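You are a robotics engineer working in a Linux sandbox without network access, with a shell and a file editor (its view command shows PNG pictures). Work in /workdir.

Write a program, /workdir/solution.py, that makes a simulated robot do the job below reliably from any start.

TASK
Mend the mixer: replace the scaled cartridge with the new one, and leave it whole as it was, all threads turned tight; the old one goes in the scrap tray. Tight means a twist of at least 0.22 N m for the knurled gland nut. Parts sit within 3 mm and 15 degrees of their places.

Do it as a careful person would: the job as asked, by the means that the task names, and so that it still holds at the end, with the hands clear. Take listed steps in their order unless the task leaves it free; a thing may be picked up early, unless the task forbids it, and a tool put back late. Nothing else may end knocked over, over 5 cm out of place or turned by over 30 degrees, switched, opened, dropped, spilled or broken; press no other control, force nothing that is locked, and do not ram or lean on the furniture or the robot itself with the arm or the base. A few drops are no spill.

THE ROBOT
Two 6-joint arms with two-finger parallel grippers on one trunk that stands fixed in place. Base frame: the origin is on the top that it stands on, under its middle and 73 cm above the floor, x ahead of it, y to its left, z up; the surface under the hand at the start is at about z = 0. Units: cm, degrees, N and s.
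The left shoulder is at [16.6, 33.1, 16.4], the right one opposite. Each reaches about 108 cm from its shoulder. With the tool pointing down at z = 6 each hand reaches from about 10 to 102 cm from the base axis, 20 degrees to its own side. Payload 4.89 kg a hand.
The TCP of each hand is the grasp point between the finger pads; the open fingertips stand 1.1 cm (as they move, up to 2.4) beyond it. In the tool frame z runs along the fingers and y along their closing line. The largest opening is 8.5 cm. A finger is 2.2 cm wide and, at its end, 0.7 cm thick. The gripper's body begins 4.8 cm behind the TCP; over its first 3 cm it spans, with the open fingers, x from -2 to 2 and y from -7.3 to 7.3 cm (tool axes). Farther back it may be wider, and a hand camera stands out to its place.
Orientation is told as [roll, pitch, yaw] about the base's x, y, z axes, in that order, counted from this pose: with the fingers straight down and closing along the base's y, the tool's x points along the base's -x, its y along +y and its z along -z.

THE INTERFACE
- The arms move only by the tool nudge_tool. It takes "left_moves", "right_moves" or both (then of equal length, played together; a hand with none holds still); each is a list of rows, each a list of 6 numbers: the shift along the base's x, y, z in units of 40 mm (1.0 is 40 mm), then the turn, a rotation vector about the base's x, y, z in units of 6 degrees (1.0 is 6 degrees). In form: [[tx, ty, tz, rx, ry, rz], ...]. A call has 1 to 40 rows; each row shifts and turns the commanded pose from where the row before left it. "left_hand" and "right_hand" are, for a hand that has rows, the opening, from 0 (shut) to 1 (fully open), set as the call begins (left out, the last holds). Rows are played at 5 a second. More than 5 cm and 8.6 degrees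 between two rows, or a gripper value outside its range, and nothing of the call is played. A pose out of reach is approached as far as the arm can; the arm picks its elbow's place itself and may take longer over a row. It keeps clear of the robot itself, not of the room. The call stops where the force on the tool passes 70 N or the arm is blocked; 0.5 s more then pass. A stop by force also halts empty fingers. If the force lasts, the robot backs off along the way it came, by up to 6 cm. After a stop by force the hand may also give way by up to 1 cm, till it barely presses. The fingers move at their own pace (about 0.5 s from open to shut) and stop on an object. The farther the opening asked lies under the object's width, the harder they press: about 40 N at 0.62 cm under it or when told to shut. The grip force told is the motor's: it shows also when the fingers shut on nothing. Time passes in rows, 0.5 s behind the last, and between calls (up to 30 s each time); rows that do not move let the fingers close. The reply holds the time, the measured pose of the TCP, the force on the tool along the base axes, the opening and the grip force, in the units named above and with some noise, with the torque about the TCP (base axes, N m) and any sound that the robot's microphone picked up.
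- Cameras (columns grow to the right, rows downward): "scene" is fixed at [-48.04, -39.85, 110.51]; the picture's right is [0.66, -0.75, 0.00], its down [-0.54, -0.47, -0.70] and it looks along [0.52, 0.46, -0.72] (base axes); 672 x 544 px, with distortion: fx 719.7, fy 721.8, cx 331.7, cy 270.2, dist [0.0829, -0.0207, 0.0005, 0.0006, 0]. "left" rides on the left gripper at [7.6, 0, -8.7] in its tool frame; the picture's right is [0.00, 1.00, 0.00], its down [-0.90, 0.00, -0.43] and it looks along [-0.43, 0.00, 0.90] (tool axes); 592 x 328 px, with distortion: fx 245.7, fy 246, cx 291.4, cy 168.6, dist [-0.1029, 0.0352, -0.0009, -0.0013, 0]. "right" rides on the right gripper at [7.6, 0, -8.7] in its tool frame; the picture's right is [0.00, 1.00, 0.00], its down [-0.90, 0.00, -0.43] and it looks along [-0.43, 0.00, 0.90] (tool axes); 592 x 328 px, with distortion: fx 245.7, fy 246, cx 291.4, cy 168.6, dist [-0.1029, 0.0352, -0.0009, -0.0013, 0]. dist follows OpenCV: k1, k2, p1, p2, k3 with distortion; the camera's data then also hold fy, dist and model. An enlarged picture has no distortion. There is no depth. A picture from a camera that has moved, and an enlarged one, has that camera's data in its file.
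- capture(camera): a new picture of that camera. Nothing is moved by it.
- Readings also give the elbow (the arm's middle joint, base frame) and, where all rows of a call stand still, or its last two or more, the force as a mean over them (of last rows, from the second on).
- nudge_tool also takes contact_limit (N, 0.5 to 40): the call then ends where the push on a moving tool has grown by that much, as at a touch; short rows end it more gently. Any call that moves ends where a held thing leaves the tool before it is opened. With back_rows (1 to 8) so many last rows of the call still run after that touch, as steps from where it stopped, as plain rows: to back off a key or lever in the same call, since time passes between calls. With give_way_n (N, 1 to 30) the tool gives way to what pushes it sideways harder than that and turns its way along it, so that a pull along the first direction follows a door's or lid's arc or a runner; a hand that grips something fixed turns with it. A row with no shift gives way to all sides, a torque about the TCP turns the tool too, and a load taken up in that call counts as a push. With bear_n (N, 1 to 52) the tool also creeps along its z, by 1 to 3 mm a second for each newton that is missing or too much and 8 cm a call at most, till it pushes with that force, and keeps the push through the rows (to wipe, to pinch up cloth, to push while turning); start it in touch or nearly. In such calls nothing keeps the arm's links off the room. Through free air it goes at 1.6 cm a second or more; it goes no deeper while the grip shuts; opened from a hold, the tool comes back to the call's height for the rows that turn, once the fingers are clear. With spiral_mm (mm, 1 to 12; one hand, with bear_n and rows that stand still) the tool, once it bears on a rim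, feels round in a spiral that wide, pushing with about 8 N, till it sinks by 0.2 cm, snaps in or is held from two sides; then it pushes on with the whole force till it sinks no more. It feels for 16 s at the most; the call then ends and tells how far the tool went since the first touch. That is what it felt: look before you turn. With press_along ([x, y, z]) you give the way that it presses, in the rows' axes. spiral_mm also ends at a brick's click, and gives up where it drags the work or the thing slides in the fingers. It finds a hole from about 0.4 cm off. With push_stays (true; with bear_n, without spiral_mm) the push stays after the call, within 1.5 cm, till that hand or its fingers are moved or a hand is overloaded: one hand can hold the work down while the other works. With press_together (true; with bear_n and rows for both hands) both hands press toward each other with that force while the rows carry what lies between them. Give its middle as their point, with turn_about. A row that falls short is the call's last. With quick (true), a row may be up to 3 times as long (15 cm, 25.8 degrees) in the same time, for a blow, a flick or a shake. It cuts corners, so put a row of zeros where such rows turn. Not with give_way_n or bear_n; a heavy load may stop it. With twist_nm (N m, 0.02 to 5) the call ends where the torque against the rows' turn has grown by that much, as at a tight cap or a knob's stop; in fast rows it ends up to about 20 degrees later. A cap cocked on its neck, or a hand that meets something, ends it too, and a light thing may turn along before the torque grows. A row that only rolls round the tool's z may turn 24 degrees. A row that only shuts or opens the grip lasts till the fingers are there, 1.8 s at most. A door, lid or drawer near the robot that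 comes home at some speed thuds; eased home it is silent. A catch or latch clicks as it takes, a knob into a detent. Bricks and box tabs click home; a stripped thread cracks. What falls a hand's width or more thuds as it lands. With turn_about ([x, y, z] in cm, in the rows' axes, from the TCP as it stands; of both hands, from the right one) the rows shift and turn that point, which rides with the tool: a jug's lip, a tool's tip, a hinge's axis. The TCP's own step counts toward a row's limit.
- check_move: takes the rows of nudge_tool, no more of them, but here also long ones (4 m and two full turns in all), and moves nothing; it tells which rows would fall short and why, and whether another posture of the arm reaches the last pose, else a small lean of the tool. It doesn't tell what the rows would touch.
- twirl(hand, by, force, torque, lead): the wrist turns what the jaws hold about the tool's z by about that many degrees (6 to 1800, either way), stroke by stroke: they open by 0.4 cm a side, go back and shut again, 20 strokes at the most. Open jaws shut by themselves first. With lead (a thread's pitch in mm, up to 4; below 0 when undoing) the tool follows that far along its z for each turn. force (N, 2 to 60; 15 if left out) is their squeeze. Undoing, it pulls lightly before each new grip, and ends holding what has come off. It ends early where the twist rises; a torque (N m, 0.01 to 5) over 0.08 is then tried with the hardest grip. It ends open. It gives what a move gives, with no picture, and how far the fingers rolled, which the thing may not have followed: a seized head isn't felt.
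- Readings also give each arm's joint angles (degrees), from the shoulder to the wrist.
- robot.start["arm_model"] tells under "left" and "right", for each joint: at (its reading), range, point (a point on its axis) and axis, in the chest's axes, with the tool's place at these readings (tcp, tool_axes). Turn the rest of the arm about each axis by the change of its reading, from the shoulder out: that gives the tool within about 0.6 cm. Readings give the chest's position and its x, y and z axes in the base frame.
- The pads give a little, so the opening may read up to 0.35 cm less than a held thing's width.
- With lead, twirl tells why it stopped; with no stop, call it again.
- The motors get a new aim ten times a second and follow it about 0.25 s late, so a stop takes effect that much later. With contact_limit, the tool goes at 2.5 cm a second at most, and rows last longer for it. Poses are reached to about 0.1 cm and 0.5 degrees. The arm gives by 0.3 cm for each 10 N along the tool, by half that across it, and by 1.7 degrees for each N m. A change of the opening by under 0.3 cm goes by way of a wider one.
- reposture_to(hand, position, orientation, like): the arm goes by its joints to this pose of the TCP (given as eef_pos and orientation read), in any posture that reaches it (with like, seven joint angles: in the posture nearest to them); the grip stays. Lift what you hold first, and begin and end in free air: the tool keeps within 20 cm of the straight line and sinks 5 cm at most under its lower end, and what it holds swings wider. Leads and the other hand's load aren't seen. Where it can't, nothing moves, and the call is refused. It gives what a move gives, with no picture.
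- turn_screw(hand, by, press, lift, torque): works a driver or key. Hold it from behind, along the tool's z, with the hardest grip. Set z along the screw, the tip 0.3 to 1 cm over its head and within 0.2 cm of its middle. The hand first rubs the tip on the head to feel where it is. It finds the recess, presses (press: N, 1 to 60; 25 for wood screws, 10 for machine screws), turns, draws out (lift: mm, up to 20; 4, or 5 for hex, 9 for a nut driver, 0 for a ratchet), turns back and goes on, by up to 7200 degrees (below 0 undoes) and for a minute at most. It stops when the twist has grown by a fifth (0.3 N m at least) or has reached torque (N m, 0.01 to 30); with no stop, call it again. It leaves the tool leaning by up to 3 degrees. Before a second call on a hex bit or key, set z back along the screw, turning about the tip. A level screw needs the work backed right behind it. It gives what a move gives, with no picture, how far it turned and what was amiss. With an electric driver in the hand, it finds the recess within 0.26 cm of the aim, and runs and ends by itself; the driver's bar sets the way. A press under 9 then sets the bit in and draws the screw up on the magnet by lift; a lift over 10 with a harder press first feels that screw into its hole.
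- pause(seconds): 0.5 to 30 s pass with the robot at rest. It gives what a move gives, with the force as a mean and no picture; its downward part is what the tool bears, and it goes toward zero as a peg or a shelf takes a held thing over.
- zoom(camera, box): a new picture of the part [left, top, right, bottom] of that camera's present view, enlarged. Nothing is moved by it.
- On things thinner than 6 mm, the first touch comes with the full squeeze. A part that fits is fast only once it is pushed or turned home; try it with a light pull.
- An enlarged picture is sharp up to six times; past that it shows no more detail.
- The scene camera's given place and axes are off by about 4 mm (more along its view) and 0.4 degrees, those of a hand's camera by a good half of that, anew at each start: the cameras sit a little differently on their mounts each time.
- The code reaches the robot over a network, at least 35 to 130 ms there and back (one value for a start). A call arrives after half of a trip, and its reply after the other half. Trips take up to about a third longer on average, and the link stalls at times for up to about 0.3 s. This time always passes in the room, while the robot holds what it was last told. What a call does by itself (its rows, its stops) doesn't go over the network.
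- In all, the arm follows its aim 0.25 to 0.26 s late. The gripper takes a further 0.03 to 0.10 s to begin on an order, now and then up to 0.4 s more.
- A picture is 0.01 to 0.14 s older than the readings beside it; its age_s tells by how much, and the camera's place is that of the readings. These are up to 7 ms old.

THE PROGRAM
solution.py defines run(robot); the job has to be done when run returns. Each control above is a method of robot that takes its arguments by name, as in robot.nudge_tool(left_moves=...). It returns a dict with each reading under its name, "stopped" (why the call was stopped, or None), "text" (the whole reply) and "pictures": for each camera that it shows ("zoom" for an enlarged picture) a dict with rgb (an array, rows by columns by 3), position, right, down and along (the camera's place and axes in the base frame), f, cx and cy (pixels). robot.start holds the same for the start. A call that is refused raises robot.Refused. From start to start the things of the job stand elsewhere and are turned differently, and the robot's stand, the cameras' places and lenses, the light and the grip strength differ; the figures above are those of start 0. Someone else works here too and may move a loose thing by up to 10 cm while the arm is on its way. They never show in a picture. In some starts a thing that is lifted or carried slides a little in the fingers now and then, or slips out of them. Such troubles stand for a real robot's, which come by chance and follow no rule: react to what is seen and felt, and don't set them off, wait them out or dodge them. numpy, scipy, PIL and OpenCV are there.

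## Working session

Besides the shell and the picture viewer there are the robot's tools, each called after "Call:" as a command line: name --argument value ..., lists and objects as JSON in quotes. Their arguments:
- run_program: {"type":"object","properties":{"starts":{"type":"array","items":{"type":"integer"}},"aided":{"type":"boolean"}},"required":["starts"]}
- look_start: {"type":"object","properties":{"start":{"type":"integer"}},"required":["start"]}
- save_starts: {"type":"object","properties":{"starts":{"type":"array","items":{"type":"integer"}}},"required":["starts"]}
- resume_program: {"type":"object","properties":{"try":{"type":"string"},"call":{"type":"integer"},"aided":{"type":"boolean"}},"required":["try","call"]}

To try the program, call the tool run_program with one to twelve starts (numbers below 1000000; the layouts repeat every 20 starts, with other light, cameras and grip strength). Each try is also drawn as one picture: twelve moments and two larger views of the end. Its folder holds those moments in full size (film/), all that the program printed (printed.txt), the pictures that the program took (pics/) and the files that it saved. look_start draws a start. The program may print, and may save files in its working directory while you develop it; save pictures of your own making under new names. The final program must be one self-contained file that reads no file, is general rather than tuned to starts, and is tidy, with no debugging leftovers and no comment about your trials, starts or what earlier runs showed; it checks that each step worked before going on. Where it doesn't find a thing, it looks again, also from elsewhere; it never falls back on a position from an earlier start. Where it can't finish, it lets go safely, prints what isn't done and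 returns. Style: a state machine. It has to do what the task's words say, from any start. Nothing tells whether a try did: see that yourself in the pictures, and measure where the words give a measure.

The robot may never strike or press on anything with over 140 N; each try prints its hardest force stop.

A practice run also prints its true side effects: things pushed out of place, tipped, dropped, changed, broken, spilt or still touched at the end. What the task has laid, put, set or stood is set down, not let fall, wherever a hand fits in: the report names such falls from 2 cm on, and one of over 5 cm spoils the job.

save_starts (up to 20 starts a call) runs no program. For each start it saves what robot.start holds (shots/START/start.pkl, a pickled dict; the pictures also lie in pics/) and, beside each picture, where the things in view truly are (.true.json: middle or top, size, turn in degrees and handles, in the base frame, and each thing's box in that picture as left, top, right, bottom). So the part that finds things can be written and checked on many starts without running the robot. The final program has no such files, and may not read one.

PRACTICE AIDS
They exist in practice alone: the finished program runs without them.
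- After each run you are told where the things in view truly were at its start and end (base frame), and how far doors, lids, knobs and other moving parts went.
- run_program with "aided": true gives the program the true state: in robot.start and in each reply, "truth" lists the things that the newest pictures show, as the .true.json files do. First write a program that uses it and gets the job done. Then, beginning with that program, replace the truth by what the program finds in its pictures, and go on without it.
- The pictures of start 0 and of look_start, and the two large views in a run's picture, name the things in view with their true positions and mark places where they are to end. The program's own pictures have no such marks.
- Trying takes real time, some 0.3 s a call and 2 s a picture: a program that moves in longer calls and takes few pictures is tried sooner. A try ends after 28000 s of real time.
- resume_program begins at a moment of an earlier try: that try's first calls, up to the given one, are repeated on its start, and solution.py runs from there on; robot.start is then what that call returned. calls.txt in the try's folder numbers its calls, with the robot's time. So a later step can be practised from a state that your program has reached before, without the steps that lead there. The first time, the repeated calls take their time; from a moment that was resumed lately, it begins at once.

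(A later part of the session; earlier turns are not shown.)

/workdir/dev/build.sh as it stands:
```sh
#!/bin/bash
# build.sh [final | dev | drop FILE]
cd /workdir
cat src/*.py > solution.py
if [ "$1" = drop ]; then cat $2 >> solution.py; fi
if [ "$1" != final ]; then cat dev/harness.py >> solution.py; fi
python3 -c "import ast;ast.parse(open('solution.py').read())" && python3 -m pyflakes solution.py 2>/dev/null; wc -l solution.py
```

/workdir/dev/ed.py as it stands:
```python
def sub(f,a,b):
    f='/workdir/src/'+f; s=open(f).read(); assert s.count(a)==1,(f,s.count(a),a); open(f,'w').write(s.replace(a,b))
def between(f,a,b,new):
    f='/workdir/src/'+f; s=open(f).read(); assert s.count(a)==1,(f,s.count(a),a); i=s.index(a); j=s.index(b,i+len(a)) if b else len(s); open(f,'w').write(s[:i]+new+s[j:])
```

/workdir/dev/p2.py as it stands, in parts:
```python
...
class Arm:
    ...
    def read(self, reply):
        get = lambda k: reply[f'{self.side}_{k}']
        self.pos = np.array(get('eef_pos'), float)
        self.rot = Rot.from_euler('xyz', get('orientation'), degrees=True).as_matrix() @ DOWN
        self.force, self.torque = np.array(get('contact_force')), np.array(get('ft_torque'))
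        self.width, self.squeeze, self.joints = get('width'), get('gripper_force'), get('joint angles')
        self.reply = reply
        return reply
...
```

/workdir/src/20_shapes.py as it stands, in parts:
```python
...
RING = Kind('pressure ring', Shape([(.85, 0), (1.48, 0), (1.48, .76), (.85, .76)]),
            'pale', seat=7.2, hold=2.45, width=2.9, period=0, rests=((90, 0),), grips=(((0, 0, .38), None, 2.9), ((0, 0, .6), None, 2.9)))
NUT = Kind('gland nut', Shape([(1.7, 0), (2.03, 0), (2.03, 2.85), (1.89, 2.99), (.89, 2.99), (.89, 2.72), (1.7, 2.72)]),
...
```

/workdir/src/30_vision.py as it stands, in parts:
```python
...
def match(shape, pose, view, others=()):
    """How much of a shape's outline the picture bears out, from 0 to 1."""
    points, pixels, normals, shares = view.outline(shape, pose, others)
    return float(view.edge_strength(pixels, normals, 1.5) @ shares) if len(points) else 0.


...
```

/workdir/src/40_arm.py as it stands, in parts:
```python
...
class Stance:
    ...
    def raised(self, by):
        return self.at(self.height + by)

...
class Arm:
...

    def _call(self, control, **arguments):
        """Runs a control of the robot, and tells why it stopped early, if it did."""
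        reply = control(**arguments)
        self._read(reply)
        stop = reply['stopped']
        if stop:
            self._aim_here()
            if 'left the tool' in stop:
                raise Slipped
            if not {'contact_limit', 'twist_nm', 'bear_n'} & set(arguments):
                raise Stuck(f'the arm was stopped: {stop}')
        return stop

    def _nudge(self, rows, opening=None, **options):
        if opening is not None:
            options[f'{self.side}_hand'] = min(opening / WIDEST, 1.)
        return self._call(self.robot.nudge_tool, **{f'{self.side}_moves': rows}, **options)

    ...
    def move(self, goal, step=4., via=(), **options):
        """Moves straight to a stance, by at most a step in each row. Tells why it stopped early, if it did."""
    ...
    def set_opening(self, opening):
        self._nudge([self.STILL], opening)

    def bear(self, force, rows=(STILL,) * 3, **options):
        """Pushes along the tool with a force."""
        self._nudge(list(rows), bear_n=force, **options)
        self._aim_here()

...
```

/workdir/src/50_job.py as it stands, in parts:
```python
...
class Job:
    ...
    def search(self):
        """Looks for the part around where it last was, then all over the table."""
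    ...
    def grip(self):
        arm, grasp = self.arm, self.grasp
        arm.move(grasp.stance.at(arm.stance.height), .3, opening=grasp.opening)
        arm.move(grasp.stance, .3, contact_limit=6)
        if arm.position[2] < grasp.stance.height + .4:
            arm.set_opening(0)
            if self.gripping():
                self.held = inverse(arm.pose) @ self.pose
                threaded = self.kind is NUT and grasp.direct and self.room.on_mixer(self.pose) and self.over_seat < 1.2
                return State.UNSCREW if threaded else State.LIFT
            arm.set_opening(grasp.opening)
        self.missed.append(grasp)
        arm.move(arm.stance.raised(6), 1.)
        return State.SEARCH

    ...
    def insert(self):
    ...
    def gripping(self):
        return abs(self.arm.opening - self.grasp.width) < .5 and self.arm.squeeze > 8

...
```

```bash
cd /workdir; grep -n "FORCED" runs/036_start248/log.txt; sed -n '/FORCED/,$p' runs/036_start248/log.txt | cut -c1-220 | uniq -c | head -40; grep -c check runs/036_start248/log.txt; grep "  check" runs/036_start248/log.txt | sed 's/[0-9.]\+/N/g' | sort | uniq -c | sort -rn | head
```

```text
59:## FORCED DROP lever [28.97 19.99 16.04] lift_lever-tab
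      1 ## FORCED DROP lever [28.97 19.99 16.04] lift_lever-tab
      1 ## RECOVER lever-tab 1 t 71.7
      1 56 nudge {moves: 1, hand: 0.54} t=72.6 p=[28.97, 19.99, 16.04] o=[-0.1, 0.2, 0.4] F=[-0.4, -0.4, 0.0] T=0.03 w=4.67 gf=0.0 
      1 57 nudge {moves: 1} t=73.4 p=[28.97, 19.99, 16.04] o=[-0.1, 0.2, 0.4] F=[-0.6, 0.7, -0.2] T=0.0 w=4.67 gf=0.1 
      1 58 pause {seconds: 2} t=75.9 p=[28.97, 19.99, 16.04] o=[-0.1, 0.2, 0.4] F=[0.0, 0.0, -0.4] T=-0.02 w=4.67 gf=0.2 
      1 ## SEARCH lever-tab 1 t 75.9
      1 60 nudge {moves: 3, hand: 1.0} t=77.2 p=[28.71, 19.97, 24.04] o=[0.4, -0.1, 0.4] F=[0.1, 0.2, -0.4] T=0.03 w=8.53 gf=0.0 
      1 61 capture search_lever-tab
      1 62 zoom search_lever-tab
      1 ##    find_on_mixer lever 0.27 foot [29.35 20.4   9.87] tilt 34 yaw -81 | err [ 14.22 -14.85  10.47] tilt 90 dyaw 80 (2.3s)
      1 64 nudge {moves: 22, hand: 1.0} t=84.7 p=[28.88, 19.96, 23.98] o=[0.0, -0.3, 150.2] F=[0.4, 0.2, -0.7] T=-0.02 w=8.53 gf=0.1 
      1 65 capture search_lever-tab
      1 66 zoom search_lever-tab
      1 ##    find_resting lever 0.40 foot [24.62 14.61  2.04] tilt 86 yaw -180 | err [ 12.04 -22.95   0.77] tilt 90 dyaw -19 (3.5s)
      1 67 zoom search_lever-tab
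      1 ##    find_resting lever 0.00 None (3.3s)
      1 68 zoom search_lever-tab
      1 ##    find_resting lever 0.70 foot [13.96 34.21  1.4 ] tilt 94 yaw -76 | err [ 0.03 -0.18 -0.02] tilt 90 dyaw 85 (3.3s)
      1 69 zoom search_lever-tab
      1 ##    find_on_mixer lever 0.34 foot [29.19 18.77  9.48] tilt 24 yaw 6 | err [ 12.71 -17.5    9.35] tilt 90 dyaw 167 (1.5s)
      1 ## APPROACH lever-tab 2 t 84.7
      1    check right hand would fall short: row 2, 3, 4 (row 2: the arm would meet the other arm; short by 1.4 cm and 3.0 degrees; no clear posture reaches the last pose from 
      1    check right hand would fall short: row 2, 3, 4 (row 2: the arm would meet the other arm; short by 1.0 cm and 2.0 degrees; no clear posture reaches the last pose from 
      1    check right hand would fall short: row 4, 5, 6 (row 4: the arm would meet the other arm; short by 5.4 cm and 0.0 degrees; no clear posture reaches the last pose from 
      1    check right hand would fall short: row 3, 4, 5, 6 (row 3: joint 3 at its end (1 is at the shoulder); short by 2.1 cm and 5.0 degrees; no clear posture reaches the las
      1    check right hand would fall short: row 4, 5, 6, 7, 8 (row 4: joint 3 at its end (1 is at the shoulder); short by 6.6 cm and 16.0 degrees; no clear posture reaches the
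      1    check right hand would fall short: row 5, 6, 7 (row 5: the arm would meet the other arm; short by 4.4 cm and 25.0 degrees; no clear posture reaches the last pose from
      1    check right hand would fall short: row 5, 6, 7 (row 5: the arm would meet the other arm; short by 1.9 cm and 13.0 degrees; no clear posture reaches the last pose from
      1    check right hand would fall short: row 5, 6, 7, 8, 9 (row 5: the arm would meet the other arm; short by 1.2 cm and 7.0 degrees; no clear posture reaches the last pose
      1    check right hand would fall short: row 5, 6, 7, 8, 9 (row 5: the arm would meet the other arm; short by 1.9 cm and 12.0 degrees; no clear posture reaches the last pos
      1    check right hand would fall short: row 6, 7, 8, 9, 10, 11 (row 6: the arm would meet the other arm; short by 1.7 cm and 11.0 degrees; no clear posture reaches the las
      1    check right hand would fall short: row 2, 3, 4 (row 2: the arm would meet the other arm; short by 2.6 cm and 5.0 degrees; no clear posture reaches the last pose from 
      1    check right hand would fall short: row 2, 3, 4 (row 2: the arm would meet the other arm; short by 1.2 cm and 2.0 degrees; no clear posture reaches the last pose from 
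      1    check right hand would fall short: row 3, 4, 5, 6 (row 3: the arm would meet the other arm; short by 5.2 cm and 10.0 degrees; no clear posture reaches the last pose f
      1    check right hand would fall short: row 3, 4, 5, 6 (row 3: the arm would meet the other arm; short by 6.2 cm and 12.0 degrees; no clear posture reaches the last pose f
      1    check right hand would fall short: row 4, 5, 6, 7, 8 (row 4: the arm would meet the other arm; short by 6.2 cm and 12.0 degrees; no clear posture reaches the last pos
      1    check right hand would fall short: row 5, 6, 7 (row 5: the arm would meet the other arm; short by 4.6 cm and 26.0 degrees; no clear posture reaches the last pose from
      1    check right hand would fall short: row 5, 6, 7 (row 5: the arm would meet the other arm; short by 2.3 cm and 15.0 degrees; no clear posture reaches the last pose from
      1    check right hand would fall short: row 5, 6, 7, 8, 9 (row 5: the arm would meet the other arm; short by 1.2 cm and 7.0 degrees; no clear posture reaches the last pose
      1    check right hand would fall short: row 5, 6, 7, 8, 9 (row 5: the arm would meet the other arm; short by 2.0 cm and 12.0 degrees; no clear posture reaches the last pos
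2151
    626    check right hand would fall short: row N, N, N (row N: the arm would meet the other arm; short by N cm and N degrees; no clear posture reaches the last pose from 
    209    check right hand would fall short: row N, N, N, N (row N: the arm would meet the other arm; short by N cm and N degrees; no clear posture reaches the last pose fr
    149    check right hand would fall short: row N, N, N, N (row N: the arm would meet the other arm; short by N cm and N degrees; no clear posture reaches the last pose f
    149    check right hand would fall short: row N (row N: the arm would meet the robot's body; short by N cm and N degrees; no clear posture reaches the last pose from her
    130    check right hand would fall short: row N, N, N (row N: the arm would meet the other arm; short by N cm and N degrees; no clear posture reaches the last pose from
    126    check right hand would fall short: row N, N, N, N, N (row N: the arm would meet the other arm; short by N cm and N degrees; no clear posture reaches the last pose
    112    check right hand would fall short: row N, N (row N: the arm would meet the other arm; short by N cm and N degrees; no clear posture reaches the last pose from her
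     79    check right hand would fall short: row N, N, N, N, N (row N: the arm would meet the other arm; short by N cm and N degrees; no clear posture reaches the last pos
     51    check right hand would fall short: row N, N, N, N (row N: joint N at its end (N is at the shoulder); short by N cm and N degrees; no clear posture reaches the las
     38    check right hand would fall short: row N, N (row N: the arm would meet the other arm; short by N cm and N degrees; no clear posture reaches the last pose from he
```

```bash
cd /workdir; cat > /tmp/t.py <<'EOF'
import glob,re,numpy as np
R={}
for f in sorted(glob.glob('/workdir/runs/02[5-9]_*/log.txt')+glob.glob('/workdir/runs/03*_*/log.txt')):
    L=open(f).read().split('\n')
    for i,l in enumerate(L):
        m=re.match(r'## GRIP (\S+)',l)
        if m and i+3<len(L):
            try:
                g=lambda l,k:np.array(eval(re.search(k+r'=(\[.*?\])',l).group(1)))
                a,b,c=L[i+1:i+4]
                if 'hand: 0.0' not in c: continue
                if np.abs(g(b,' o')[:2]).max()>3: continue
                R.setdefault(m.group(1),[]).append((g(b,' p')[2],g(c,' p')[2],g(c,' F')[2],f[14:-8]))
            except Exception as e: pass
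for k,r in R.items():
    z=np.array([x[:3] for x in r]); print(k,len(r),np.percentile(z[:,0],[0,5,25,50,75,95,100]).round(2),'Fz max',z[:,2].max())
for x in sorted(R['ring-mix'])[:14]: print(x)
EOF
python3 /tmp/t.py; grep -l "passed its limit" runs/0[23]*/log.txt
```

```text
lever-tab 85 [ 1.7   2.47 11.4  11.47 11.51 11.58 11.69] Fz max 3.4
dome-tab 70 [8.31 8.39 8.45 8.5  8.54 8.6  8.64] Fz max 3.4
nut-tab 76 [3.07 8.32 8.42 8.45 8.5  8.72 8.95] Fz max 5.0
ring-tab 70 [9.5  9.55 9.6  9.64 9.67 9.71 9.75] Fz max 3.8
scaled-tra 72 [ 5.88  9.74  9.85  9.89  9.94 10.02 10.08] Fz max 1.6
new-mix 80 [1.86 5.54 5.85 5.88 5.92 6.03 6.15] Fz max 1.7
ring-mix 79 [2.25 2.31 2.39 2.43 2.47 2.53 9.65] Fz max 3.0
nut-mix 79 [2.55 2.71 2.99 3.03 3.09 3.76 9.05] Fz max 3.3
dome-mix 74 [2.75 3.32 3.45 3.52 3.58 5.36 8.51] Fz max 3.2
lever-mix 74 [ 1.5   2.33  2.5   2.54  2.59  2.66 11.61] Fz max 8.5
(np.float64(2.25), np.float64(2.37), np.float64(2.7), '036_start247')
(np.float64(2.3), np.float64(2.37), np.float64(1.4), '027_start117')
(np.float64(2.3), np.float64(2.38), np.float64(1.2), '030_start234')
(np.float64(2.3), np.float64(2.4), np.float64(1.6), '036_start242')
(np.float64(2.31), np.float64(2.36), np.float64(-0.6), '036_start244')
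(np.float64(2.33), np.float64(2.37), np.float64(0.6), '029_start202')
(np.float64(2.34), np.float64(2.38), np.float64(-0.4), '025_start109')
(np.float64(2.35), np.float64(2.37), np.float64(1.2), '025_start108')
(np.float64(2.35), np.float64(2.38), np.float64(0.2), '030_start232')
(np.float64(2.36), np.float64(2.36), np.float64(-0.2), '030_start239')
(np.float64(2.36), np.float64(2.37), np.float64(0.8), '029_start61')
(np.float64(2.36), np.float64(2.46), np.float64(3.0), '027_start114')
(np.float64(2.37), np.float64(2.37), np.float64(0.1), '036_start249')
(np.float64(2.37), np.float64(2.38), np.float64(-0.4), '030_start226')
runs/028_start69/log.txt
runs/036_start244/log.txt
```

```bash
cd /workdir; grep -B8 -A3 "passed its limit" runs/028_start69/log.txt | cut -c1-230 | head -30; cat > /tmp/t.py <<'EOF'
import glob,re,numpy as np
R=[]
for f in sorted(glob.glob('/workdir/runs/02[5-9]_*/log.txt')+glob.glob('/workdir/runs/03*_*/log.txt')):
    L=open(f).read().split('\n')
    for i,l in enumerate(L):
        m=re.match(r'## GRIP (\S+)',l)
        if m and i+3<len(L):
            try:
                g=lambda l,k:np.array(eval(re.search(k+r'=(\[.*?\])',l).group(1)))
                a,b,c=L[i+1:i+4]
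                if 'hand: 0.0' not in c: continue
                dz=g(c,' p')[2]-g(b,' p')[2]
                if dz>.045: R.append((m.group(1),g(b,' p')[2],round(dz,2),g(c,' F')[2],g(b,' o')[:2],re.search(r' w=(\S+)',c).group(1),f[14:-8]))
            except Exception as e: pass
for r in R: print(*r)
EOF
python3 /tmp/t.py; cat dev/mkresume.py
```

```text
## RELEASE dome-mix 1 t 808.6
702 nudge {moves: 1, hand: 0.79} t=809.7 p=[24.26, 26.97, 2.29] o=[-0.1, 63.1, 179.6] F=[2.2, 3.1, -6.2] T=-0.11 w=6.7 gf=0.1 head pan, tilt: [-13.0, 62.3]
703 nudge {moves: 5} t=811.3 p=[24.28, 26.87, 8.21] o=[-0.1, 63.1, 179.5] F=[4.0, 6.6, -11.6] T=-0.15 w=6.65 gf=0.1 head pan, tilt: [-13.0, 62.3]
## CHECK dome-mix 1 t 811.3
704 zoom check_dome-mix
##    refit dome 0.82 foot [25.17 26.88 -0.  ] tilt 0 yaw -0 | err [-0.03 -0.02  0.05] tilt 0 dyaw -0 (0.2s)
## APPROACH dome-mix 3 t 811.3
706 nudge {moves: 4} t=813.5 p=[24.32, 27.02, 14.93] o=[-0.7, 63.3, 178.9] F=[5.3, 7.5, -15.2] T=-0.23 w=6.55 gf=0.2 right hand out of reach, approached as far as the arm can: row 4 (row 4: the arm would meet the robot's body; sho
707 nudge {moves: 28, hand: 1.0} t=815.0 p=[29.11, 29.33, 12.04] o=[-8.1, 66.1, 166.4] F=[36.1, 13.9, -42.1] T=0.54 w=5.68 gf=0.0 head pan, tilt: [-13.0, 62.3] | stops so far: 1, the hardest at 167 N | stopped in row 1 (right hand
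## Gave up: the arm was stopped: stopped in row 1 (right hand): the force on the tool passed its limit at 167 N (the readings are from after the stop); the commanded pose is now the measured one.
## RETIRE dome-mix 0 t 815.0
708 nudge {moves: 5, hand: 1.0} t=818.9 p=[32.68, 28.64, 17.3] o=[-94.2, 64.7, 88.8] F=[3.6, -0.7, 1.7] T=0.07 w=1.54 gf=0.1 right hand out of reach, approached as far as the arm can: row 1 (row 1: joint 5 at its end (1 is at the 
## While letting go: the arm was stopped: stopped in row 1 (right hand): the force on the tool passed its limit at 120 N (the readings are from after the stop); the commanded pose is now the measured one.
## Not done: dome fitted to the mixer; lever fitted to the mixer.
## t 818.9 real 1372 extra: ap gr li re ch ap gr li re ch ap gr li sc ti re ch se se set_:dome-mix#587 reco:dome-mix#590 sear:dome-mix#593 ap gr li set_:dome-mix#609 ap
## {'nudge_tool': 298, 'check_move': 68, 'capture': 20, 'zoom': 76, 'check_move_no': 85, 'pause': 161}
nut-tab 8.39 0.11 0.5 [0.  0.1] 4.02 025_start102
dome-tab 8.49 0.19 3.1 [0. 0.] 4.68 025_start103
nut-tab 8.4 0.05 -0.8 [ 0.  -0.2] 4.01 025_start103
nut-tab 8.5 0.05 0.6 [0.  0.1] 3.99 025_start104
dome-tab 8.44 0.05 3.1 [ 0.  -0.1] 4.72 025_start105
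nut-mix 3.02 0.06 0.7 [-0.2  0.1] 4.07 025_start105
nut-tab 8.5 0.05 1.9 [0.  0.2] 4.01 025_start107
nut-tab 8.95 0.06 1.1 [0.  0.2] 4.09 025_start107
scaled-tra 9.8 0.12 1.4 [0. 0.] 1.6 025_start107
nut-tab 8.35 0.07 -0.2 [-0.2 -0.1] 3.97 025_start109
lever-mix 2.6 0.09 1.7 [-0.1  0.2] 2.58 025_start109
nut-tab 8.46 0.09 2.9 [-0.4  0. ] 4.04 027_start112
nut-tab 8.5 0.07 3.0 [0.  0.1] 3.99 027_start113
dome-tab 8.57 0.09 3.2 [0. 0.] 4.72 027_start114
nut-tab 8.49 0.05 -0.3 [0.  0.2] 4.0 027_start114
ring-mix 2.36 0.1 3.0 [-0.2  0.1] 2.88 027_start114
nut-tab 8.57 0.09 -0.5 [0.2 0. ] 3.99 027_start115
nut-tab 8.65 0.06 3.0 [-0.1  0.3] 4.01 027_start116
dome-tab 8.58 0.06 2.4 [-0.1  0.2] 4.69 027_start117
nut-tab 8.51 0.06 -0.8 [-0.2  0. ] 4.0 027_start117
ring-mix 2.3 0.07 1.4 [-0.4  0. ] 2.89 027_start117
lever-mix 2.15 0.22 7.8 [ 0.  -0.4] 2.54 027_start118
dome-tab 8.44 0.07 3.1 [0.1 0.1] 4.72 027_start119
dome-tab 8.49 0.07 -0.5 [-0.4  0. ] 4.7 027_start120
nut-tab 8.4 0.11 -0.8 [0. 0.] 4.02 027_start120
lever-tab 1.7 0.09 3.2 [-0.1  0.1] 6.52 027_start131
lever-tab 1.8 0.29 5.6 [ -0.2 -30.2] 6.53 027_start131
nut-tab 8.47 0.09 -0.4 [-0.4  0. ] 4.04 028_start61
dome-mix 2.21 0.22 6.5 [ 0. 30.] 4.71 028_start61
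nut-tab 8.44 0.06 3.6 [0. 0.] 4.01 028_start62
new-mix 5.66 0.22 4.9 [  0.  -30.1] 1.58 028_start62
lever-mix 2.12 0.05 3.0 [  0.5 -29.8] 6.51 028_start62
dome-tab 8.61 0.08 0.4 [ 0.  -0.1] 4.73 028_start63
new-mix 5.62 0.24 6.0 [  0.1 -30. ] 1.55 028_start63
dome-mix 2.61 0.05 0.1 [  0.1 -30.3] 4.81 028_start63
ring-tab 9.5 0.05 0.7 [ 0.  -0.1] 2.89 028_start65
lever-mix 1.58 0.52 13.7 [-0.1 29.8] 6.49 028_start65
dome-tab 8.56 0.06 2.8 [-0.1  0. ] 4.72 028_start66
dome-tab 8.41 0.06 -0.3 [0.2 0. ] 4.74 028_start69
new-mix 5.68 0.19 5.7 [ -0.2 -30.5] 1.62 028_start69
dome-mix 2.18 0.22 5.1 [-0.1 30.1] 4.79 028_start69
dome-tab 8.54 0.07 2.4 [0.  0.2] 4.69 028_start70
new-mix 5.62 0.25 8.9 [  0.1 -29.8] 1.55 028_start70
dome-tab 8.47 0.06 0.3 [-0.1 -0.2] 4.73 028_start73
new-mix 5.58 0.09 2.8 [-0.1 30.2] 2.32 028_start73
new-mix 5.72 0.11 3.2 [-0.1 14.9] 1.61 028_start73
lever-mix 1.68 0.32 7.7 [  0.2 -14.6] 6.5 028_start73
ring-mix 2.47 0.11 0.6 [  0.2 -15.1] 2.87 028_start76
nut-mix 3.03 0.1 -1.2 [0.3 0.2] 4.04 028_start76
dome-tab 8.47 0.06 -0.6 [-0.2  0. ] 4.69 028_start78
new-mix 5.78 0.05 1.9 [  0.  -15.1] 1.59 028_start78
lever-mix 2.17 0.23 6.1 [ 0.  -0.1] 2.57 028_start78
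nut-tab 8.57 0.08 3.7 [0.3 0. ] 4.04 029_start202
dome-tab 8.39 0.09 2.1 [0. 0.] 4.72 029_start203
nut-tab 8.48 0.05 0.4 [ 0.1 -0.1] 4.0 029_start203
new-mix 2.49 0.16 3.0 [ 0.1 30. ] 2.42 029_start203
lever-mix 2.49 0.15 2.9 [  0.1 -30. ] 2.56 029_start203
dome-tab 8.53 0.05 1.6 [-0.4 -0.1] 4.73 029_start204
nut-tab 8.52 0.07 3.2 [-0.2 -0.1] 3.98 029_start204
ring-mix 2.5 0.08 0.1 [  0.2 -14.8] 2.88 029_start204
lever-mix 2.52 0.13 0.6 [-0.1 -0.1] 2.55 029_start204
nut-tab 8.45 0.06 -0.4 [ 0.3 -0.2] 3.99 029_start205
ring-tab 9.67 0.15 2.8 [-0.2  0.4] 2.88 029_start205
dome-tab 8.49 0.06 0.4 [-0.1  0.2] 4.74 029_start206
dome-tab 8.4 0.05 3.4 [-0.2  0. ] 4.71 029_start208
nut-tab 8.44 0.1 3.5 [-0.2 -0.1] 4.0 029_start208
new-mix 5.74 0.12 5.2 [-0.1 30.1] 1.56 029_start210
dome-tab 8.43 0.05 1.7 [-0.3  0.1] 4.74 029_start213
nut-tab 8.47 0.05 0.5 [-0.1  0.1] 4.0 029_start213
new-mix 5.57 0.06 0.3 [ -0.1 -30.2] 2.3 029_start213
new-mix 5.58 0.3 5.5 [-0.1 29.9] 1.55 029_start213
nut-tab 8.47 0.05 0.7 [-0.1 -0.1] 3.99 029_start61
nut-mix 2.97 0.05 -0.2 [ 0.  -0.1] 4.06 029_start61
dome-tab 8.48 0.09 1.5 [ 0.  -0.2] 4.73 030_start220
nut-tab 8.39 0.05 1.1 [0.2 0. ] 4.0 030_start220
dome-tab 8.48 0.05 -0.2 [0.1 0. ] 4.72 030_start221
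lever-mix 2.02 0.08 2.7 [ -0.1 -30. ] 6.53 030_start221
dome-tab 8.46 0.1 -0.4 [0. 0.] 4.73 030_start222
dome-tab 8.42 0.05 0.6 [ 0.1 -0.3] 4.72 030_start223
scaled-tra 2.56 0.08 3.2 [-0.3 14.8] 2.54 030_start223
ring-mix 2.5 0.1 0.3 [0.  0.1] 2.88 030_start224
lever-tab 1.92 0.17 4.1 [  0.1 -29.9] 6.52 030_start226
new-mix 1.86 0.07 -0.4 [0.3 0.1] 6.4 030_start226
nut-tab 8.58 0.05 1.8 [-0.2 -0.2] 4.0 030_start232
lever-mix 1.68 0.12 2.2 [0.1 0. ] 6.5 030_start232
lever-mix 2.03 0.07 3.0 [  0. -30.] 6.51 030_start232
nut-tab 8.31 0.05 -0.4 [-0.1  0.2] 4.02 030_start234
ring-mix 2.3 0.08 1.2 [-0.4  0. ] 2.89 030_start234
lever-mix 2.56 0.05 1.8 [-0.1 -0.1] 2.58 030_start234
nut-tab 8.49 0.05 0.7 [0. 0.] 3.98 030_start239
lever-mix 2.24 0.39 5.0 [ -0.4 -29.8] 2.55 030_start239
lever-mix 1.94 0.16 5.1 [  0.5 -30.3] 6.54 030_start239
lever-tab 2.25 0.34 12.7 [ -0.1 -30.4] 2.59 033_start229
lever-tab 2.34 0.29 6.5 [ -0.1 -30.2] 2.57 033_start229
lever-tab 2.13 0.06 0.0 [ -0.1 -30. ] 6.49 033_start229
lever-tab 2.19 0.45 16.3 [ -0.3 -30. ] 2.57 033_start229
lever-tab 2.22 0.05 0.1 [  0.1 -30.4] 6.53 034_start229
lever-tab 2.0 0.1 3.9 [  0.2 -30.3] 6.53 034_start229
dome-tab 8.52 0.07 0.2 [0.1 0. ] 4.7 036_start240
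dome-tab 8.53 0.05 0.1 [ 0.  -0.1] 4.73 036_start241
lever-tab 1.89 0.23 5.2 [  0.4 -30.4] 6.48 036_start242
dome-tab 8.45 0.05 0.2 [-0.1  0. ] 4.73 036_start242
nut-tab 8.42 0.05 0.8 [-0.2 -0.1] 4.01 036_start242
ring-mix 2.3 0.1 1.6 [0.2 0.3] 3.0 036_start242
nut-mix 8.97 0.06 2.0 [-0.2  0. ] 4.06 036_start242
lever-mix 2.25 0.56 15.5 [  0.1 -30. ] 6.53 036_start242
dome-tab 8.51 0.08 1.8 [ 0.  -0.1] 4.71 036_start243
ring-mix 2.31 0.05 -0.6 [ 0.  -0.1] 2.89 036_start244
nut-tab 8.45 0.05 0.3 [-0.4 -0.2] 4.02 036_start245
lever-tab 11.48 0.08 -0.1 [0.  0.1] 2.55 036_start246
dome-tab 8.57 0.08 2.5 [-0.1  0.3] 4.7 036_start247
scaled-tra 9.81 0.13 1.6 [0.3 0. ] 1.61 036_start247
ring-mix 2.25 0.12 2.7 [-0.1  0. ] 2.87 036_start247
nut-tab 8.38 0.05 1.0 [0.2 0. ] 4.03 036_start249
lever-mix 1.5 0.3 8.5 [ 0.2 -0.1] 6.53 036_start249
lever-mix 2.02 0.08 3.8 [  0. -30.] 6.54 036_start249
# mkresume.py RUN CALL FIRST LAST STATE  -> dev/res.py
import sys,glob,pickle,base64,zlib,os
run,call,first,last,state=sys.argv[1:6]
fs=[f for f in glob.glob('/workdir/runs/%s/*.pkl'%run) if int(os.path.basename(f).split('_')[0])<=int(call)]
p=pickle.load(open(max(fs,key=lambda f:int(os.path.basename(f).split('_')[0])),'rb'))
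st=pickle.load(open('/workdir/shots/%s/start.pkl'%run.split('start')[1],'rb'))
lens={k:v for k,v in st['pictures']['right'].items() if k!='rgb'}
R=dict(start={k:v for k,v in st.items() if k not in('pictures','truth')},lens=lens,room=p['room'],mount=p['mount'],table=p['table'],first=int(first),last=int(last),state=state)
open('/workdir/dev/res.py','w').write('\n_RESUME = %r\n'%base64.b64encode(zlib.compress(pickle.dumps(R))))
```

```bash
cd /workdir; cp -r src /tmp/src_bak5; cat > /tmp/e.py <<'EOF'
import sys; sys.path.insert(0,'/workdir/dev')
from ed import *
sub('20_shapes.py',"seat=7.2, hold=2.45","seat=7.2, hold=2.52")
sub('40_arm.py','''    def _call(self, control, **arguments):''','''    def _call(self, control, may_stop=False, **arguments):''')
sub('40_arm.py','''            if not {'contact_limit', 'twist_nm', 'bear_n'} & set(arguments):''','''            if not may_stop and not {'contact_limit', 'twist_nm', 'bear_n'} & set(arguments):''')
sub('40_arm.py','''    def bear(self,''','''    def shut(self):
        """Shuts the fingers, and tells whether that went without a stop."""
        return not self._nudge([self.STILL], 0, may_stop=True)

    def bear(self,''')
sub('50_job.py','''        if arm.position[2] < grasp.stance.height + .4:
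            arm.set_opening(0)
            if self.gripping():
''','''        low = grasp.stance.height - arm.position[2]
        if low > .05:       # the fingertips reach further as they shut, and must not meet the table
            arm.move(arm.stance.raised(low), .3)
        if low > -.4:
            if arm.shut() and self.gripping():
''')
EOF
python3 /tmp/e.py; sed -n '/def grip(self)/,/def unscrew/p' src/50_job.py; ls shots | tr '\n' ' '
```

```text
    def grip(self):
        arm, grasp = self.arm, self.grasp
        arm.move(grasp.stance.at(arm.stance.height), .3, opening=grasp.opening)
        arm.move(grasp.stance, .3, contact_limit=6)
        low = grasp.stance.height - arm.position[2]
        if low > .05:       # the fingertips reach further as they shut, and must not meet the table
            arm.move(arm.stance.raised(low), .3)
        if low > -.4:
            if arm.shut() and self.gripping():
                self.held = inverse(arm.pose) @ self.pose
                threaded = self.kind is NUT and grasp.direct and self.room.on_mixer(self.pose) and self.over_seat < 1.2
                return State.UNSCREW if threaded else State.LIFT
            arm.set_opening(grasp.opening)
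        self.missed.append(grasp)
        arm.move(arm.stance.raised(6), 1.)
        return State.SEARCH

    def unscrew(self):
0 1 10 11 12 13 14 15 16 17 18 19 2 223 229 232 236 3 4 5 6 7 8 9 
```

Call:
save_starts --starts '[244,248]'

```text
shots/244: start.pkl, pics/000_scene.true.json, pics/000_right.true.json, pics/000_left.true.json
shots/248: start.pkl, pics/000_scene.true.json, pics/000_right.true.json, pics/000_left.true.json
```

```bash
cd /workdir; python3 dev/mkresume.py 036_start244 219 7 11 SEARCH; dev/build.sh drop dev/res.py; grep -n "^21[6-9]\|^22[0-2]" runs/036_start244/calls.txt | cut -c1-150
```

```text
1522 solution.py
216:216 304.0 s nudge_tool
217:217 305.5 s nudge_tool
218:218 305.6 s zoom
219:219 306.1 s check_move
220:220 306.9 s nudge_tool
221:221 313.4 s nudge_tool
222:222 314.6 s nudge_tool
```

```bash
cd /workdir; python3 dev/mkresume.py 036_start244 220 7 11 APPROACH; dev/build.sh drop dev/res.py
```

```text
1522 solution.py
```

Call:
resume_program --try "036_start244" --call 220 --aided true

```text
start 244: the program ran to its end; ended at 552 s after 180 calls; force stops 0; side effects: none; picture: runs/038_start244/film.png
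truly, at the start (base frame, cm): mixer lever middle [27.0, 10.0, 10.0], turned -90.0 degrees; chrome dome middle [29.0, 10.0, 6.9], turned -90.0 degrees; scrap tray top [28.6, -5.0, 0.4], turned 8.0 degrees; mixer leaflet middle [56.4, 0.1, 13.3], turned -88.0 degrees; scrap tray middle [28.6, -5.0, 1.3], turned 8.0 degrees
truly, at the end (base frame, cm): mixer lever middle [27.0, 10.1, 10.0], turned -90.0 degrees; chrome dome middle [29.0, 10.0, 6.9], turned -90.0 degrees; scaled cartridge middle [28.4, -5.0, 3.6], turned -89.0 degrees; scrap tray top [28.6, -5.0, 0.4], turned 8.0 degrees; scrap tray middle [28.6, -5.0, 1.3], turned 8.0 degrees; mixer leaflet middle [56.4, 0.1, 13.3], turned -88.0 degrees
[180] Done: the mixer is whole with its new cartridge, and the scaled one is in the tray.
[180] t 551.5 real 443 extra:
```

```bash
cd /workdir; grep -A5 "## GRIP" runs/038_start244/log.txt | cut -c1-200
```

```text
## GRIP ring-mix 1 t 312.0
7 nudge {moves: 1, hand: 0.58} t=313.2 p=[38.82, -14.88, 4.33] o=[0.3, 0.2, 0.2] F=[0.0, 0.4, -0.7] T=0.03 w=4.92 gf=0.0 
8 nudge {moves: 6, contact_limit: 6} t=315.0 p=[38.91, -14.89, 2.47] o=[0.3, 0.3, 0.2] F=[0.4, 0.0, 0.1] T=0.0 w=4.92 gf=0.1 
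9 nudge {moves: 1, hand: 0.0} t=316.7 p=[38.91, -14.9, 2.47] o=[0.3, 0.2, 0.2] F=[-0.5, -0.1, -0.3] T=-0.01 w=2.9 gf=29.9 
## LIFT ring-mix 1 t 316.7
10 nudge {moves: 5} t=318.3 p=[38.96, -14.76, 4.02] o=[0.3, 0.3, 0.2] F=[0.1, 0.8, 0.4] T=-0.02 w=2.9 gf=29.4 
--
## GRIP nut-mix 1 t 347.0
32 nudge {moves: 1, hand: 0.71} t=348.3 p=[37.07, 23.1, 6.43] o=[-0.2, 0.2, 0.1] F=[-0.7, 1.0, 0.2] T=-0.04 w=6.14 gf=0.1 
33 nudge {moves: 12, contact_limit: 6} t=351.3 p=[37.1, 22.9, 2.93] o=[-0.2, 0.2, 0.1] F=[-0.9, 1.1, 0.4] T=-0.02 w=6.14 gf=0.2 
34 nudge {moves: 1} t=352.1 p=[37.02, 23.02, 3.02] o=[-0.2, 0.2, 0.1] F=[-0.4, -0.4, 0.6] T=0.0 w=6.14 gf=0.1 
35 nudge {moves: 1, hand: 0.0} t=353.3 p=[37.05, 23.0, 3.04] o=[0.0, 0.4, 0.1] F=[-0.6, 0.0, 0.7] T=0.02 w=4.11 gf=29.5 
## LIFT nut-mix 1 t 353.3
--
## GRIP dome-mix 1 t 488.6
136 nudge {moves: 1, hand: 0.79} t=489.9 p=[23.04, 24.93, 7.35] o=[0.0, 0.1, 0.0] F=[0.1, 0.1, 0.5] T=-0.02 w=6.71 gf=0.1 
137 nudge {moves: 13, contact_limit: 6} t=493.1 p=[23.11, 25.07, 3.6] o=[0.0, 0.1, 0.0] F=[0.2, 0.1, 0.8] T=0.01 w=6.71 gf=0.0 
138 nudge {moves: 1, hand: 0.0} t=494.6 p=[23.11, 25.06, 3.61] o=[0.0, 0.1, 0.0] F=[-0.5, -1.4, 0.8] T=-0.01 w=4.74 gf=29.8 
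## LIFT dome-mix 1 t 494.6
139 nudge {moves: 6} t=496.4 p=[23.2, 25.1, 5.16] o=[0.0, 0.1, 0.0] F=[0.4, 0.6, -0.5] T=-0.02 w=4.74 gf=29.8 
--
## GRIP lever-mix 1 t 525.7
162 nudge {moves: 1, hand: 0.54} t=526.9 p=[17.06, 18.95, 5.49] o=[0.0, -0.2, -0.5] F=[1.0, -0.2, -0.2] T=-0.02 w=4.63 gf=0.1 
163 nudge {moves: 10, contact_limit: 6} t=529.5 p=[17.17, 19.1, 2.54] o=[-0.1, -0.2, -0.5] F=[-0.4, -0.5, 0.8] T=0.0 w=4.63 gf=0.2 
164 nudge {moves: 1, hand: 0.0} t=530.5 p=[17.2, 19.09, 2.55] o=[-0.1, -0.3, -0.5] F=[0.2, -0.3, 0.5] T=0.0 w=2.56 gf=29.7 
## LIFT lever-mix 1 t 530.5
165 nudge {moves: 5} t=532.1 p=[17.12, 19.04, 3.87] o=[0.0, -0.3, -0.5] F=[0.3, -0.1, -1.7] T=-0.02 w=2.56 gf=29.7 
```

View /workdir/runs/036_start248/film.png

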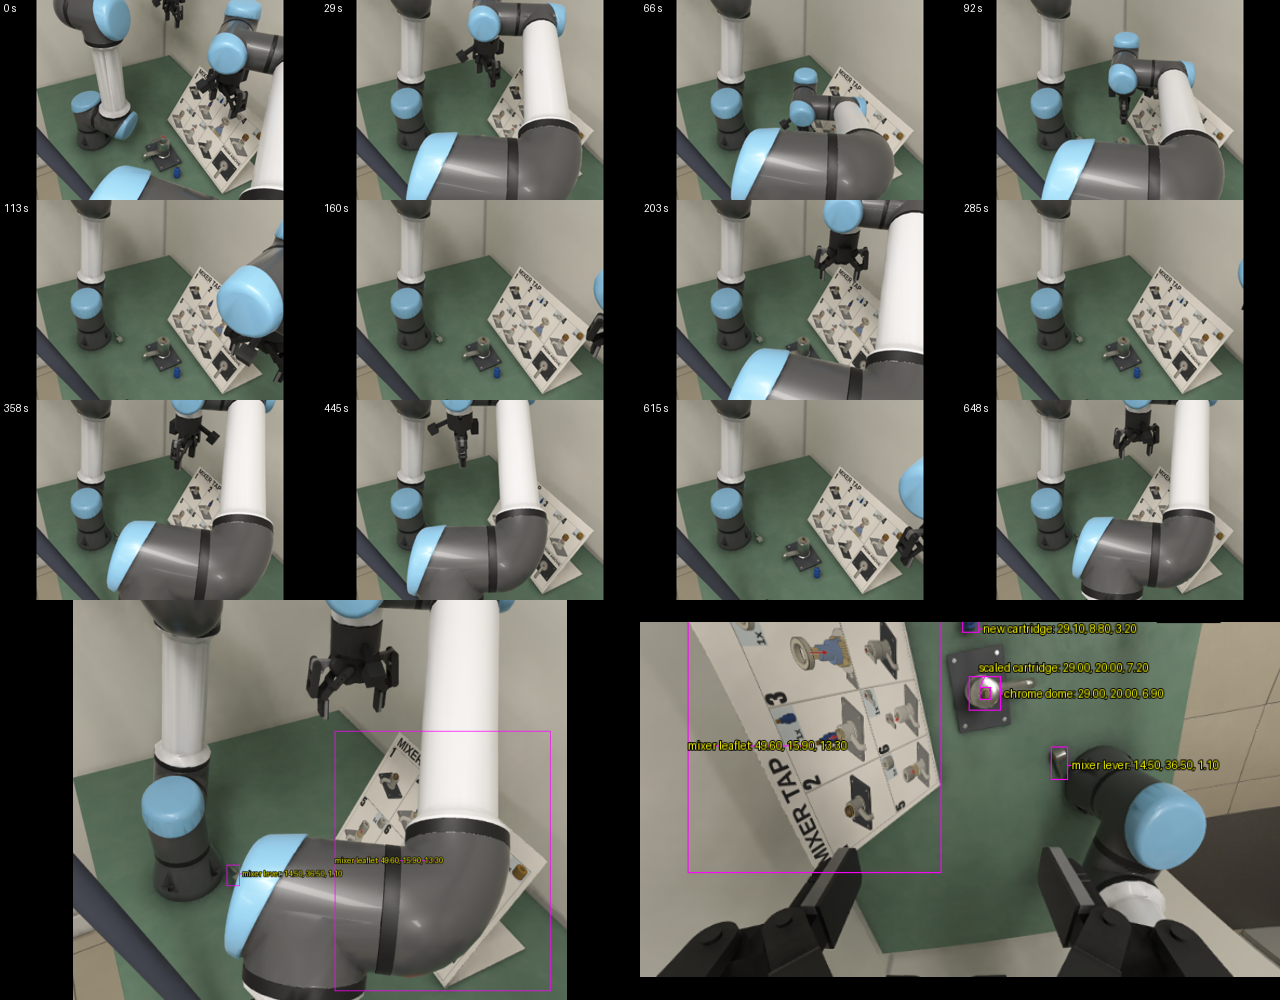

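```bash
cd /workdir; dev/build.sh final; awk 'length>120{print FILENAME":"FNR": "length}' src/*.py | wc -l; awk 'length>120{print FILENAME":"FNR": "length": "$0}' src/*.py; python3 - <<'EOF'
import ast,re
s=open('/workdir/solution.py').read(); t=ast.parse(s)
names=set()
for n in ast.walk(t):
    if isinstance(n,(ast.FunctionDef,ast.ClassDef)): names.add(n.name)
for n in t.body:
    if isinstance(n,ast.Assign):
        for x in ast.walk(n.targets[0]):
            if isinstance(x,ast.Name): names.add(x.id)
print([n for n in names if len(re.findall(r'\b'+n+r'\b',s))<2])
EOF
```

```text
1424 solution.py
28
src/20_shapes.py:14: 124:         edges = [*self._turned_edges(), *self._block_edges(), *(self._circle(mark, (0, 1), (0, 1), True) for mark in marks)]
src/20_shapes.py:15: 122:         self.points, self.tangents, self.left, self.right, self.sharp = (np.concatenate(column) for column in zip(*edges))
src/20_shapes.py:53: 121:         columns = np.minimum(np.hypot(points[..., 0], points[..., 1]) / self.CELL, self.section.shape[1] - 1).astype(int)
src/20_shapes.py:78: 126:     return [(radius - rounding * (1 - math.cos(a)), top - rounding * (1 - math.sin(a))) for a in np.linspace(0, np.pi / 2, 5)]
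src/20_shapes.py:96: 125:     grips: tuple        # how it is taken when it lies: the point between the pads, their line (None: across) and the opening
src/20_shapes.py:106: 138:             'pale', seat=7.2, hold=2.52, width=2.9, period=0, rests=((90, 0),), grips=(((0, 0, .38), None, 2.9), ((0, 0, .6), None, 2.9)))
src/20_shapes.py:108: 125:            'brass', seat=5.4, hold=3.05, width=4.05, period=0, rests=((90, 0), (180, 0)), grips=(((0, 0, 1.6), None, 4.05),))
src/20_shapes.py:109: 126: DOME = Kind('dome', Shape([(2.13, 0), (2.39, 0), *shoulder(2.39, 3.9, .56), (.94, 3.9), (.94, 3.6), (1.7, 3.6), (2.13, 3.1)]),
src/20_shapes.py:114: 126:              grips=(((0, 0, 1.55), (0, 1, 0), 2.6), ((-1.93, 0, 1.55), (1, 0, 0), 6.45), ((-1.93, 0, 1.05), (1, 0, 0), 6.45)))
src/30_vision.py:49: 121:             self.rgb = cv2.undistort(self.rgb, lens(picture['fy']), np.array(picture['dist'], float), None, lens(self.f))
src/30_vision.py:77: 133:         share = 1 / np.maximum(1, np.maximum(rays[..., 2] / (fingertip(self.opening) + .1 - eye[2]), rays[..., 0] / (-1.2 - eye[0])))
src/35_finding.py:11: 121:     return np.median(np.concatenate([sample(view.tints, view.project(points))[view.shows(points)] for view in views]), 0)
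src/35_finding.py:160: 134:     rough = [slide(kind.shape, put_down(kind, rotation, point, room.level(point)), view, 2.4, .2) for rotation in resting_turns(kind)]
src/35_finding.py:174: 136:         fits += [fit for fit in cocked_fits(kind, pose[:3, :3], view, room) if room.on_mixer(fit[0]) and has_colour(kind, fit[0], view)]
src/35_finding.py:199: 126:         shifts = grid(np.arange(-across, across + .01, .075), np.arange(-.9, .91, .075)).reshape(-1, 3)[:, (0, 2, 1)] @ axes.T
src/40_arm.py:20: 122:     """A pose of the tool. The yaw is not wrapped, as the wrist can't turn for ever; the pitch lifts the camera's side."""
src/40_arm.py:59: 132:     return [[*((b - a)[:3, 3] / 4).tolist(), *(Rotation.from_matrix((b @ inverse(a))[:3, :3]).as_rotvec(degrees=True) / 6).tolist()]
src/40_arm.py:120: 124:         fingers = [(x, half + .35, tip - .4, .4) for x in (-.7, 0, .7)] + [(x, half + .4, tip - 1.3, .6) for x in (-.5, .5)]
src/40_arm.py:126: 135:         return np.r_[apply(stance.pose, local[:, :3]), bend + np.outer((0, 6, 16, WRIST_OFFSET), aside)], np.r_[local[:, 3], [5.5] * 4]
src/40_arm.py:133: 123:                 and abs(stance.pose[:3, 2] @ towards(heading + 90)) < .55 and (middles[:, 2] - radii)[radii > 2].min() > 1)
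src/40_arm.py:139: 124:         return 'every row is in reach' in self.robot.check_move(**{f'{self.side}_moves': self._rows(goals, 15, 30)})['text']
src/40_arm.py:151: 126:         trust = 0 if np.linalg.norm(self.force) > 4 else 1 if np.linalg.norm(miss) > .3 + .2 * step else .4 if step < 1 else 0
src/40_arm.py:197: 125:         pixel = (lens['cx'], lens['cy']) + lens['f'] * slope * (1 + lens['dist'][0] * square + lens['dist'][1] * square ** 2)
src/40_arm.py:200: 129:         picture = self.robot.zoom(camera=self.side, box=[int(v) for v in (*(pixel - half), *(pixel + half))])['pictures']['zoom']
src/45_grasps.py:35: 123:         yield Grasp(Stance(apply(pose, kind.hold * UP), yaw), kind.width, turn('z', facing - yaw), .01 * rank, direct=True)
src/50_job.py:206: 121:             if self.has_room(stance, [self.room.leaflet_solid()]) and self.go(stance.at(TRAVEL_HEIGHTS[0]), then=stance):
src/50_job.py:423: 124:         return sorted(points, key=lambda point: apart(point, room.mixer[:3, 3]) + 2 * max(abs(apart(point, base) - 52), 16))
src/50_job.py:461: 138:         solids = [room.leaflet_solid()] + [Solid(pose, kind.shape.points) for kind, pose in room.parts.items() if not room.on_mixer(pose)]
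['stow', 'release', 'grip', 'unscrew', 'set_down', 'approach', 'screw', 'tighten', 'press', 'survey', 'check', 'measure', 'recover', 'search', 'insert']
```

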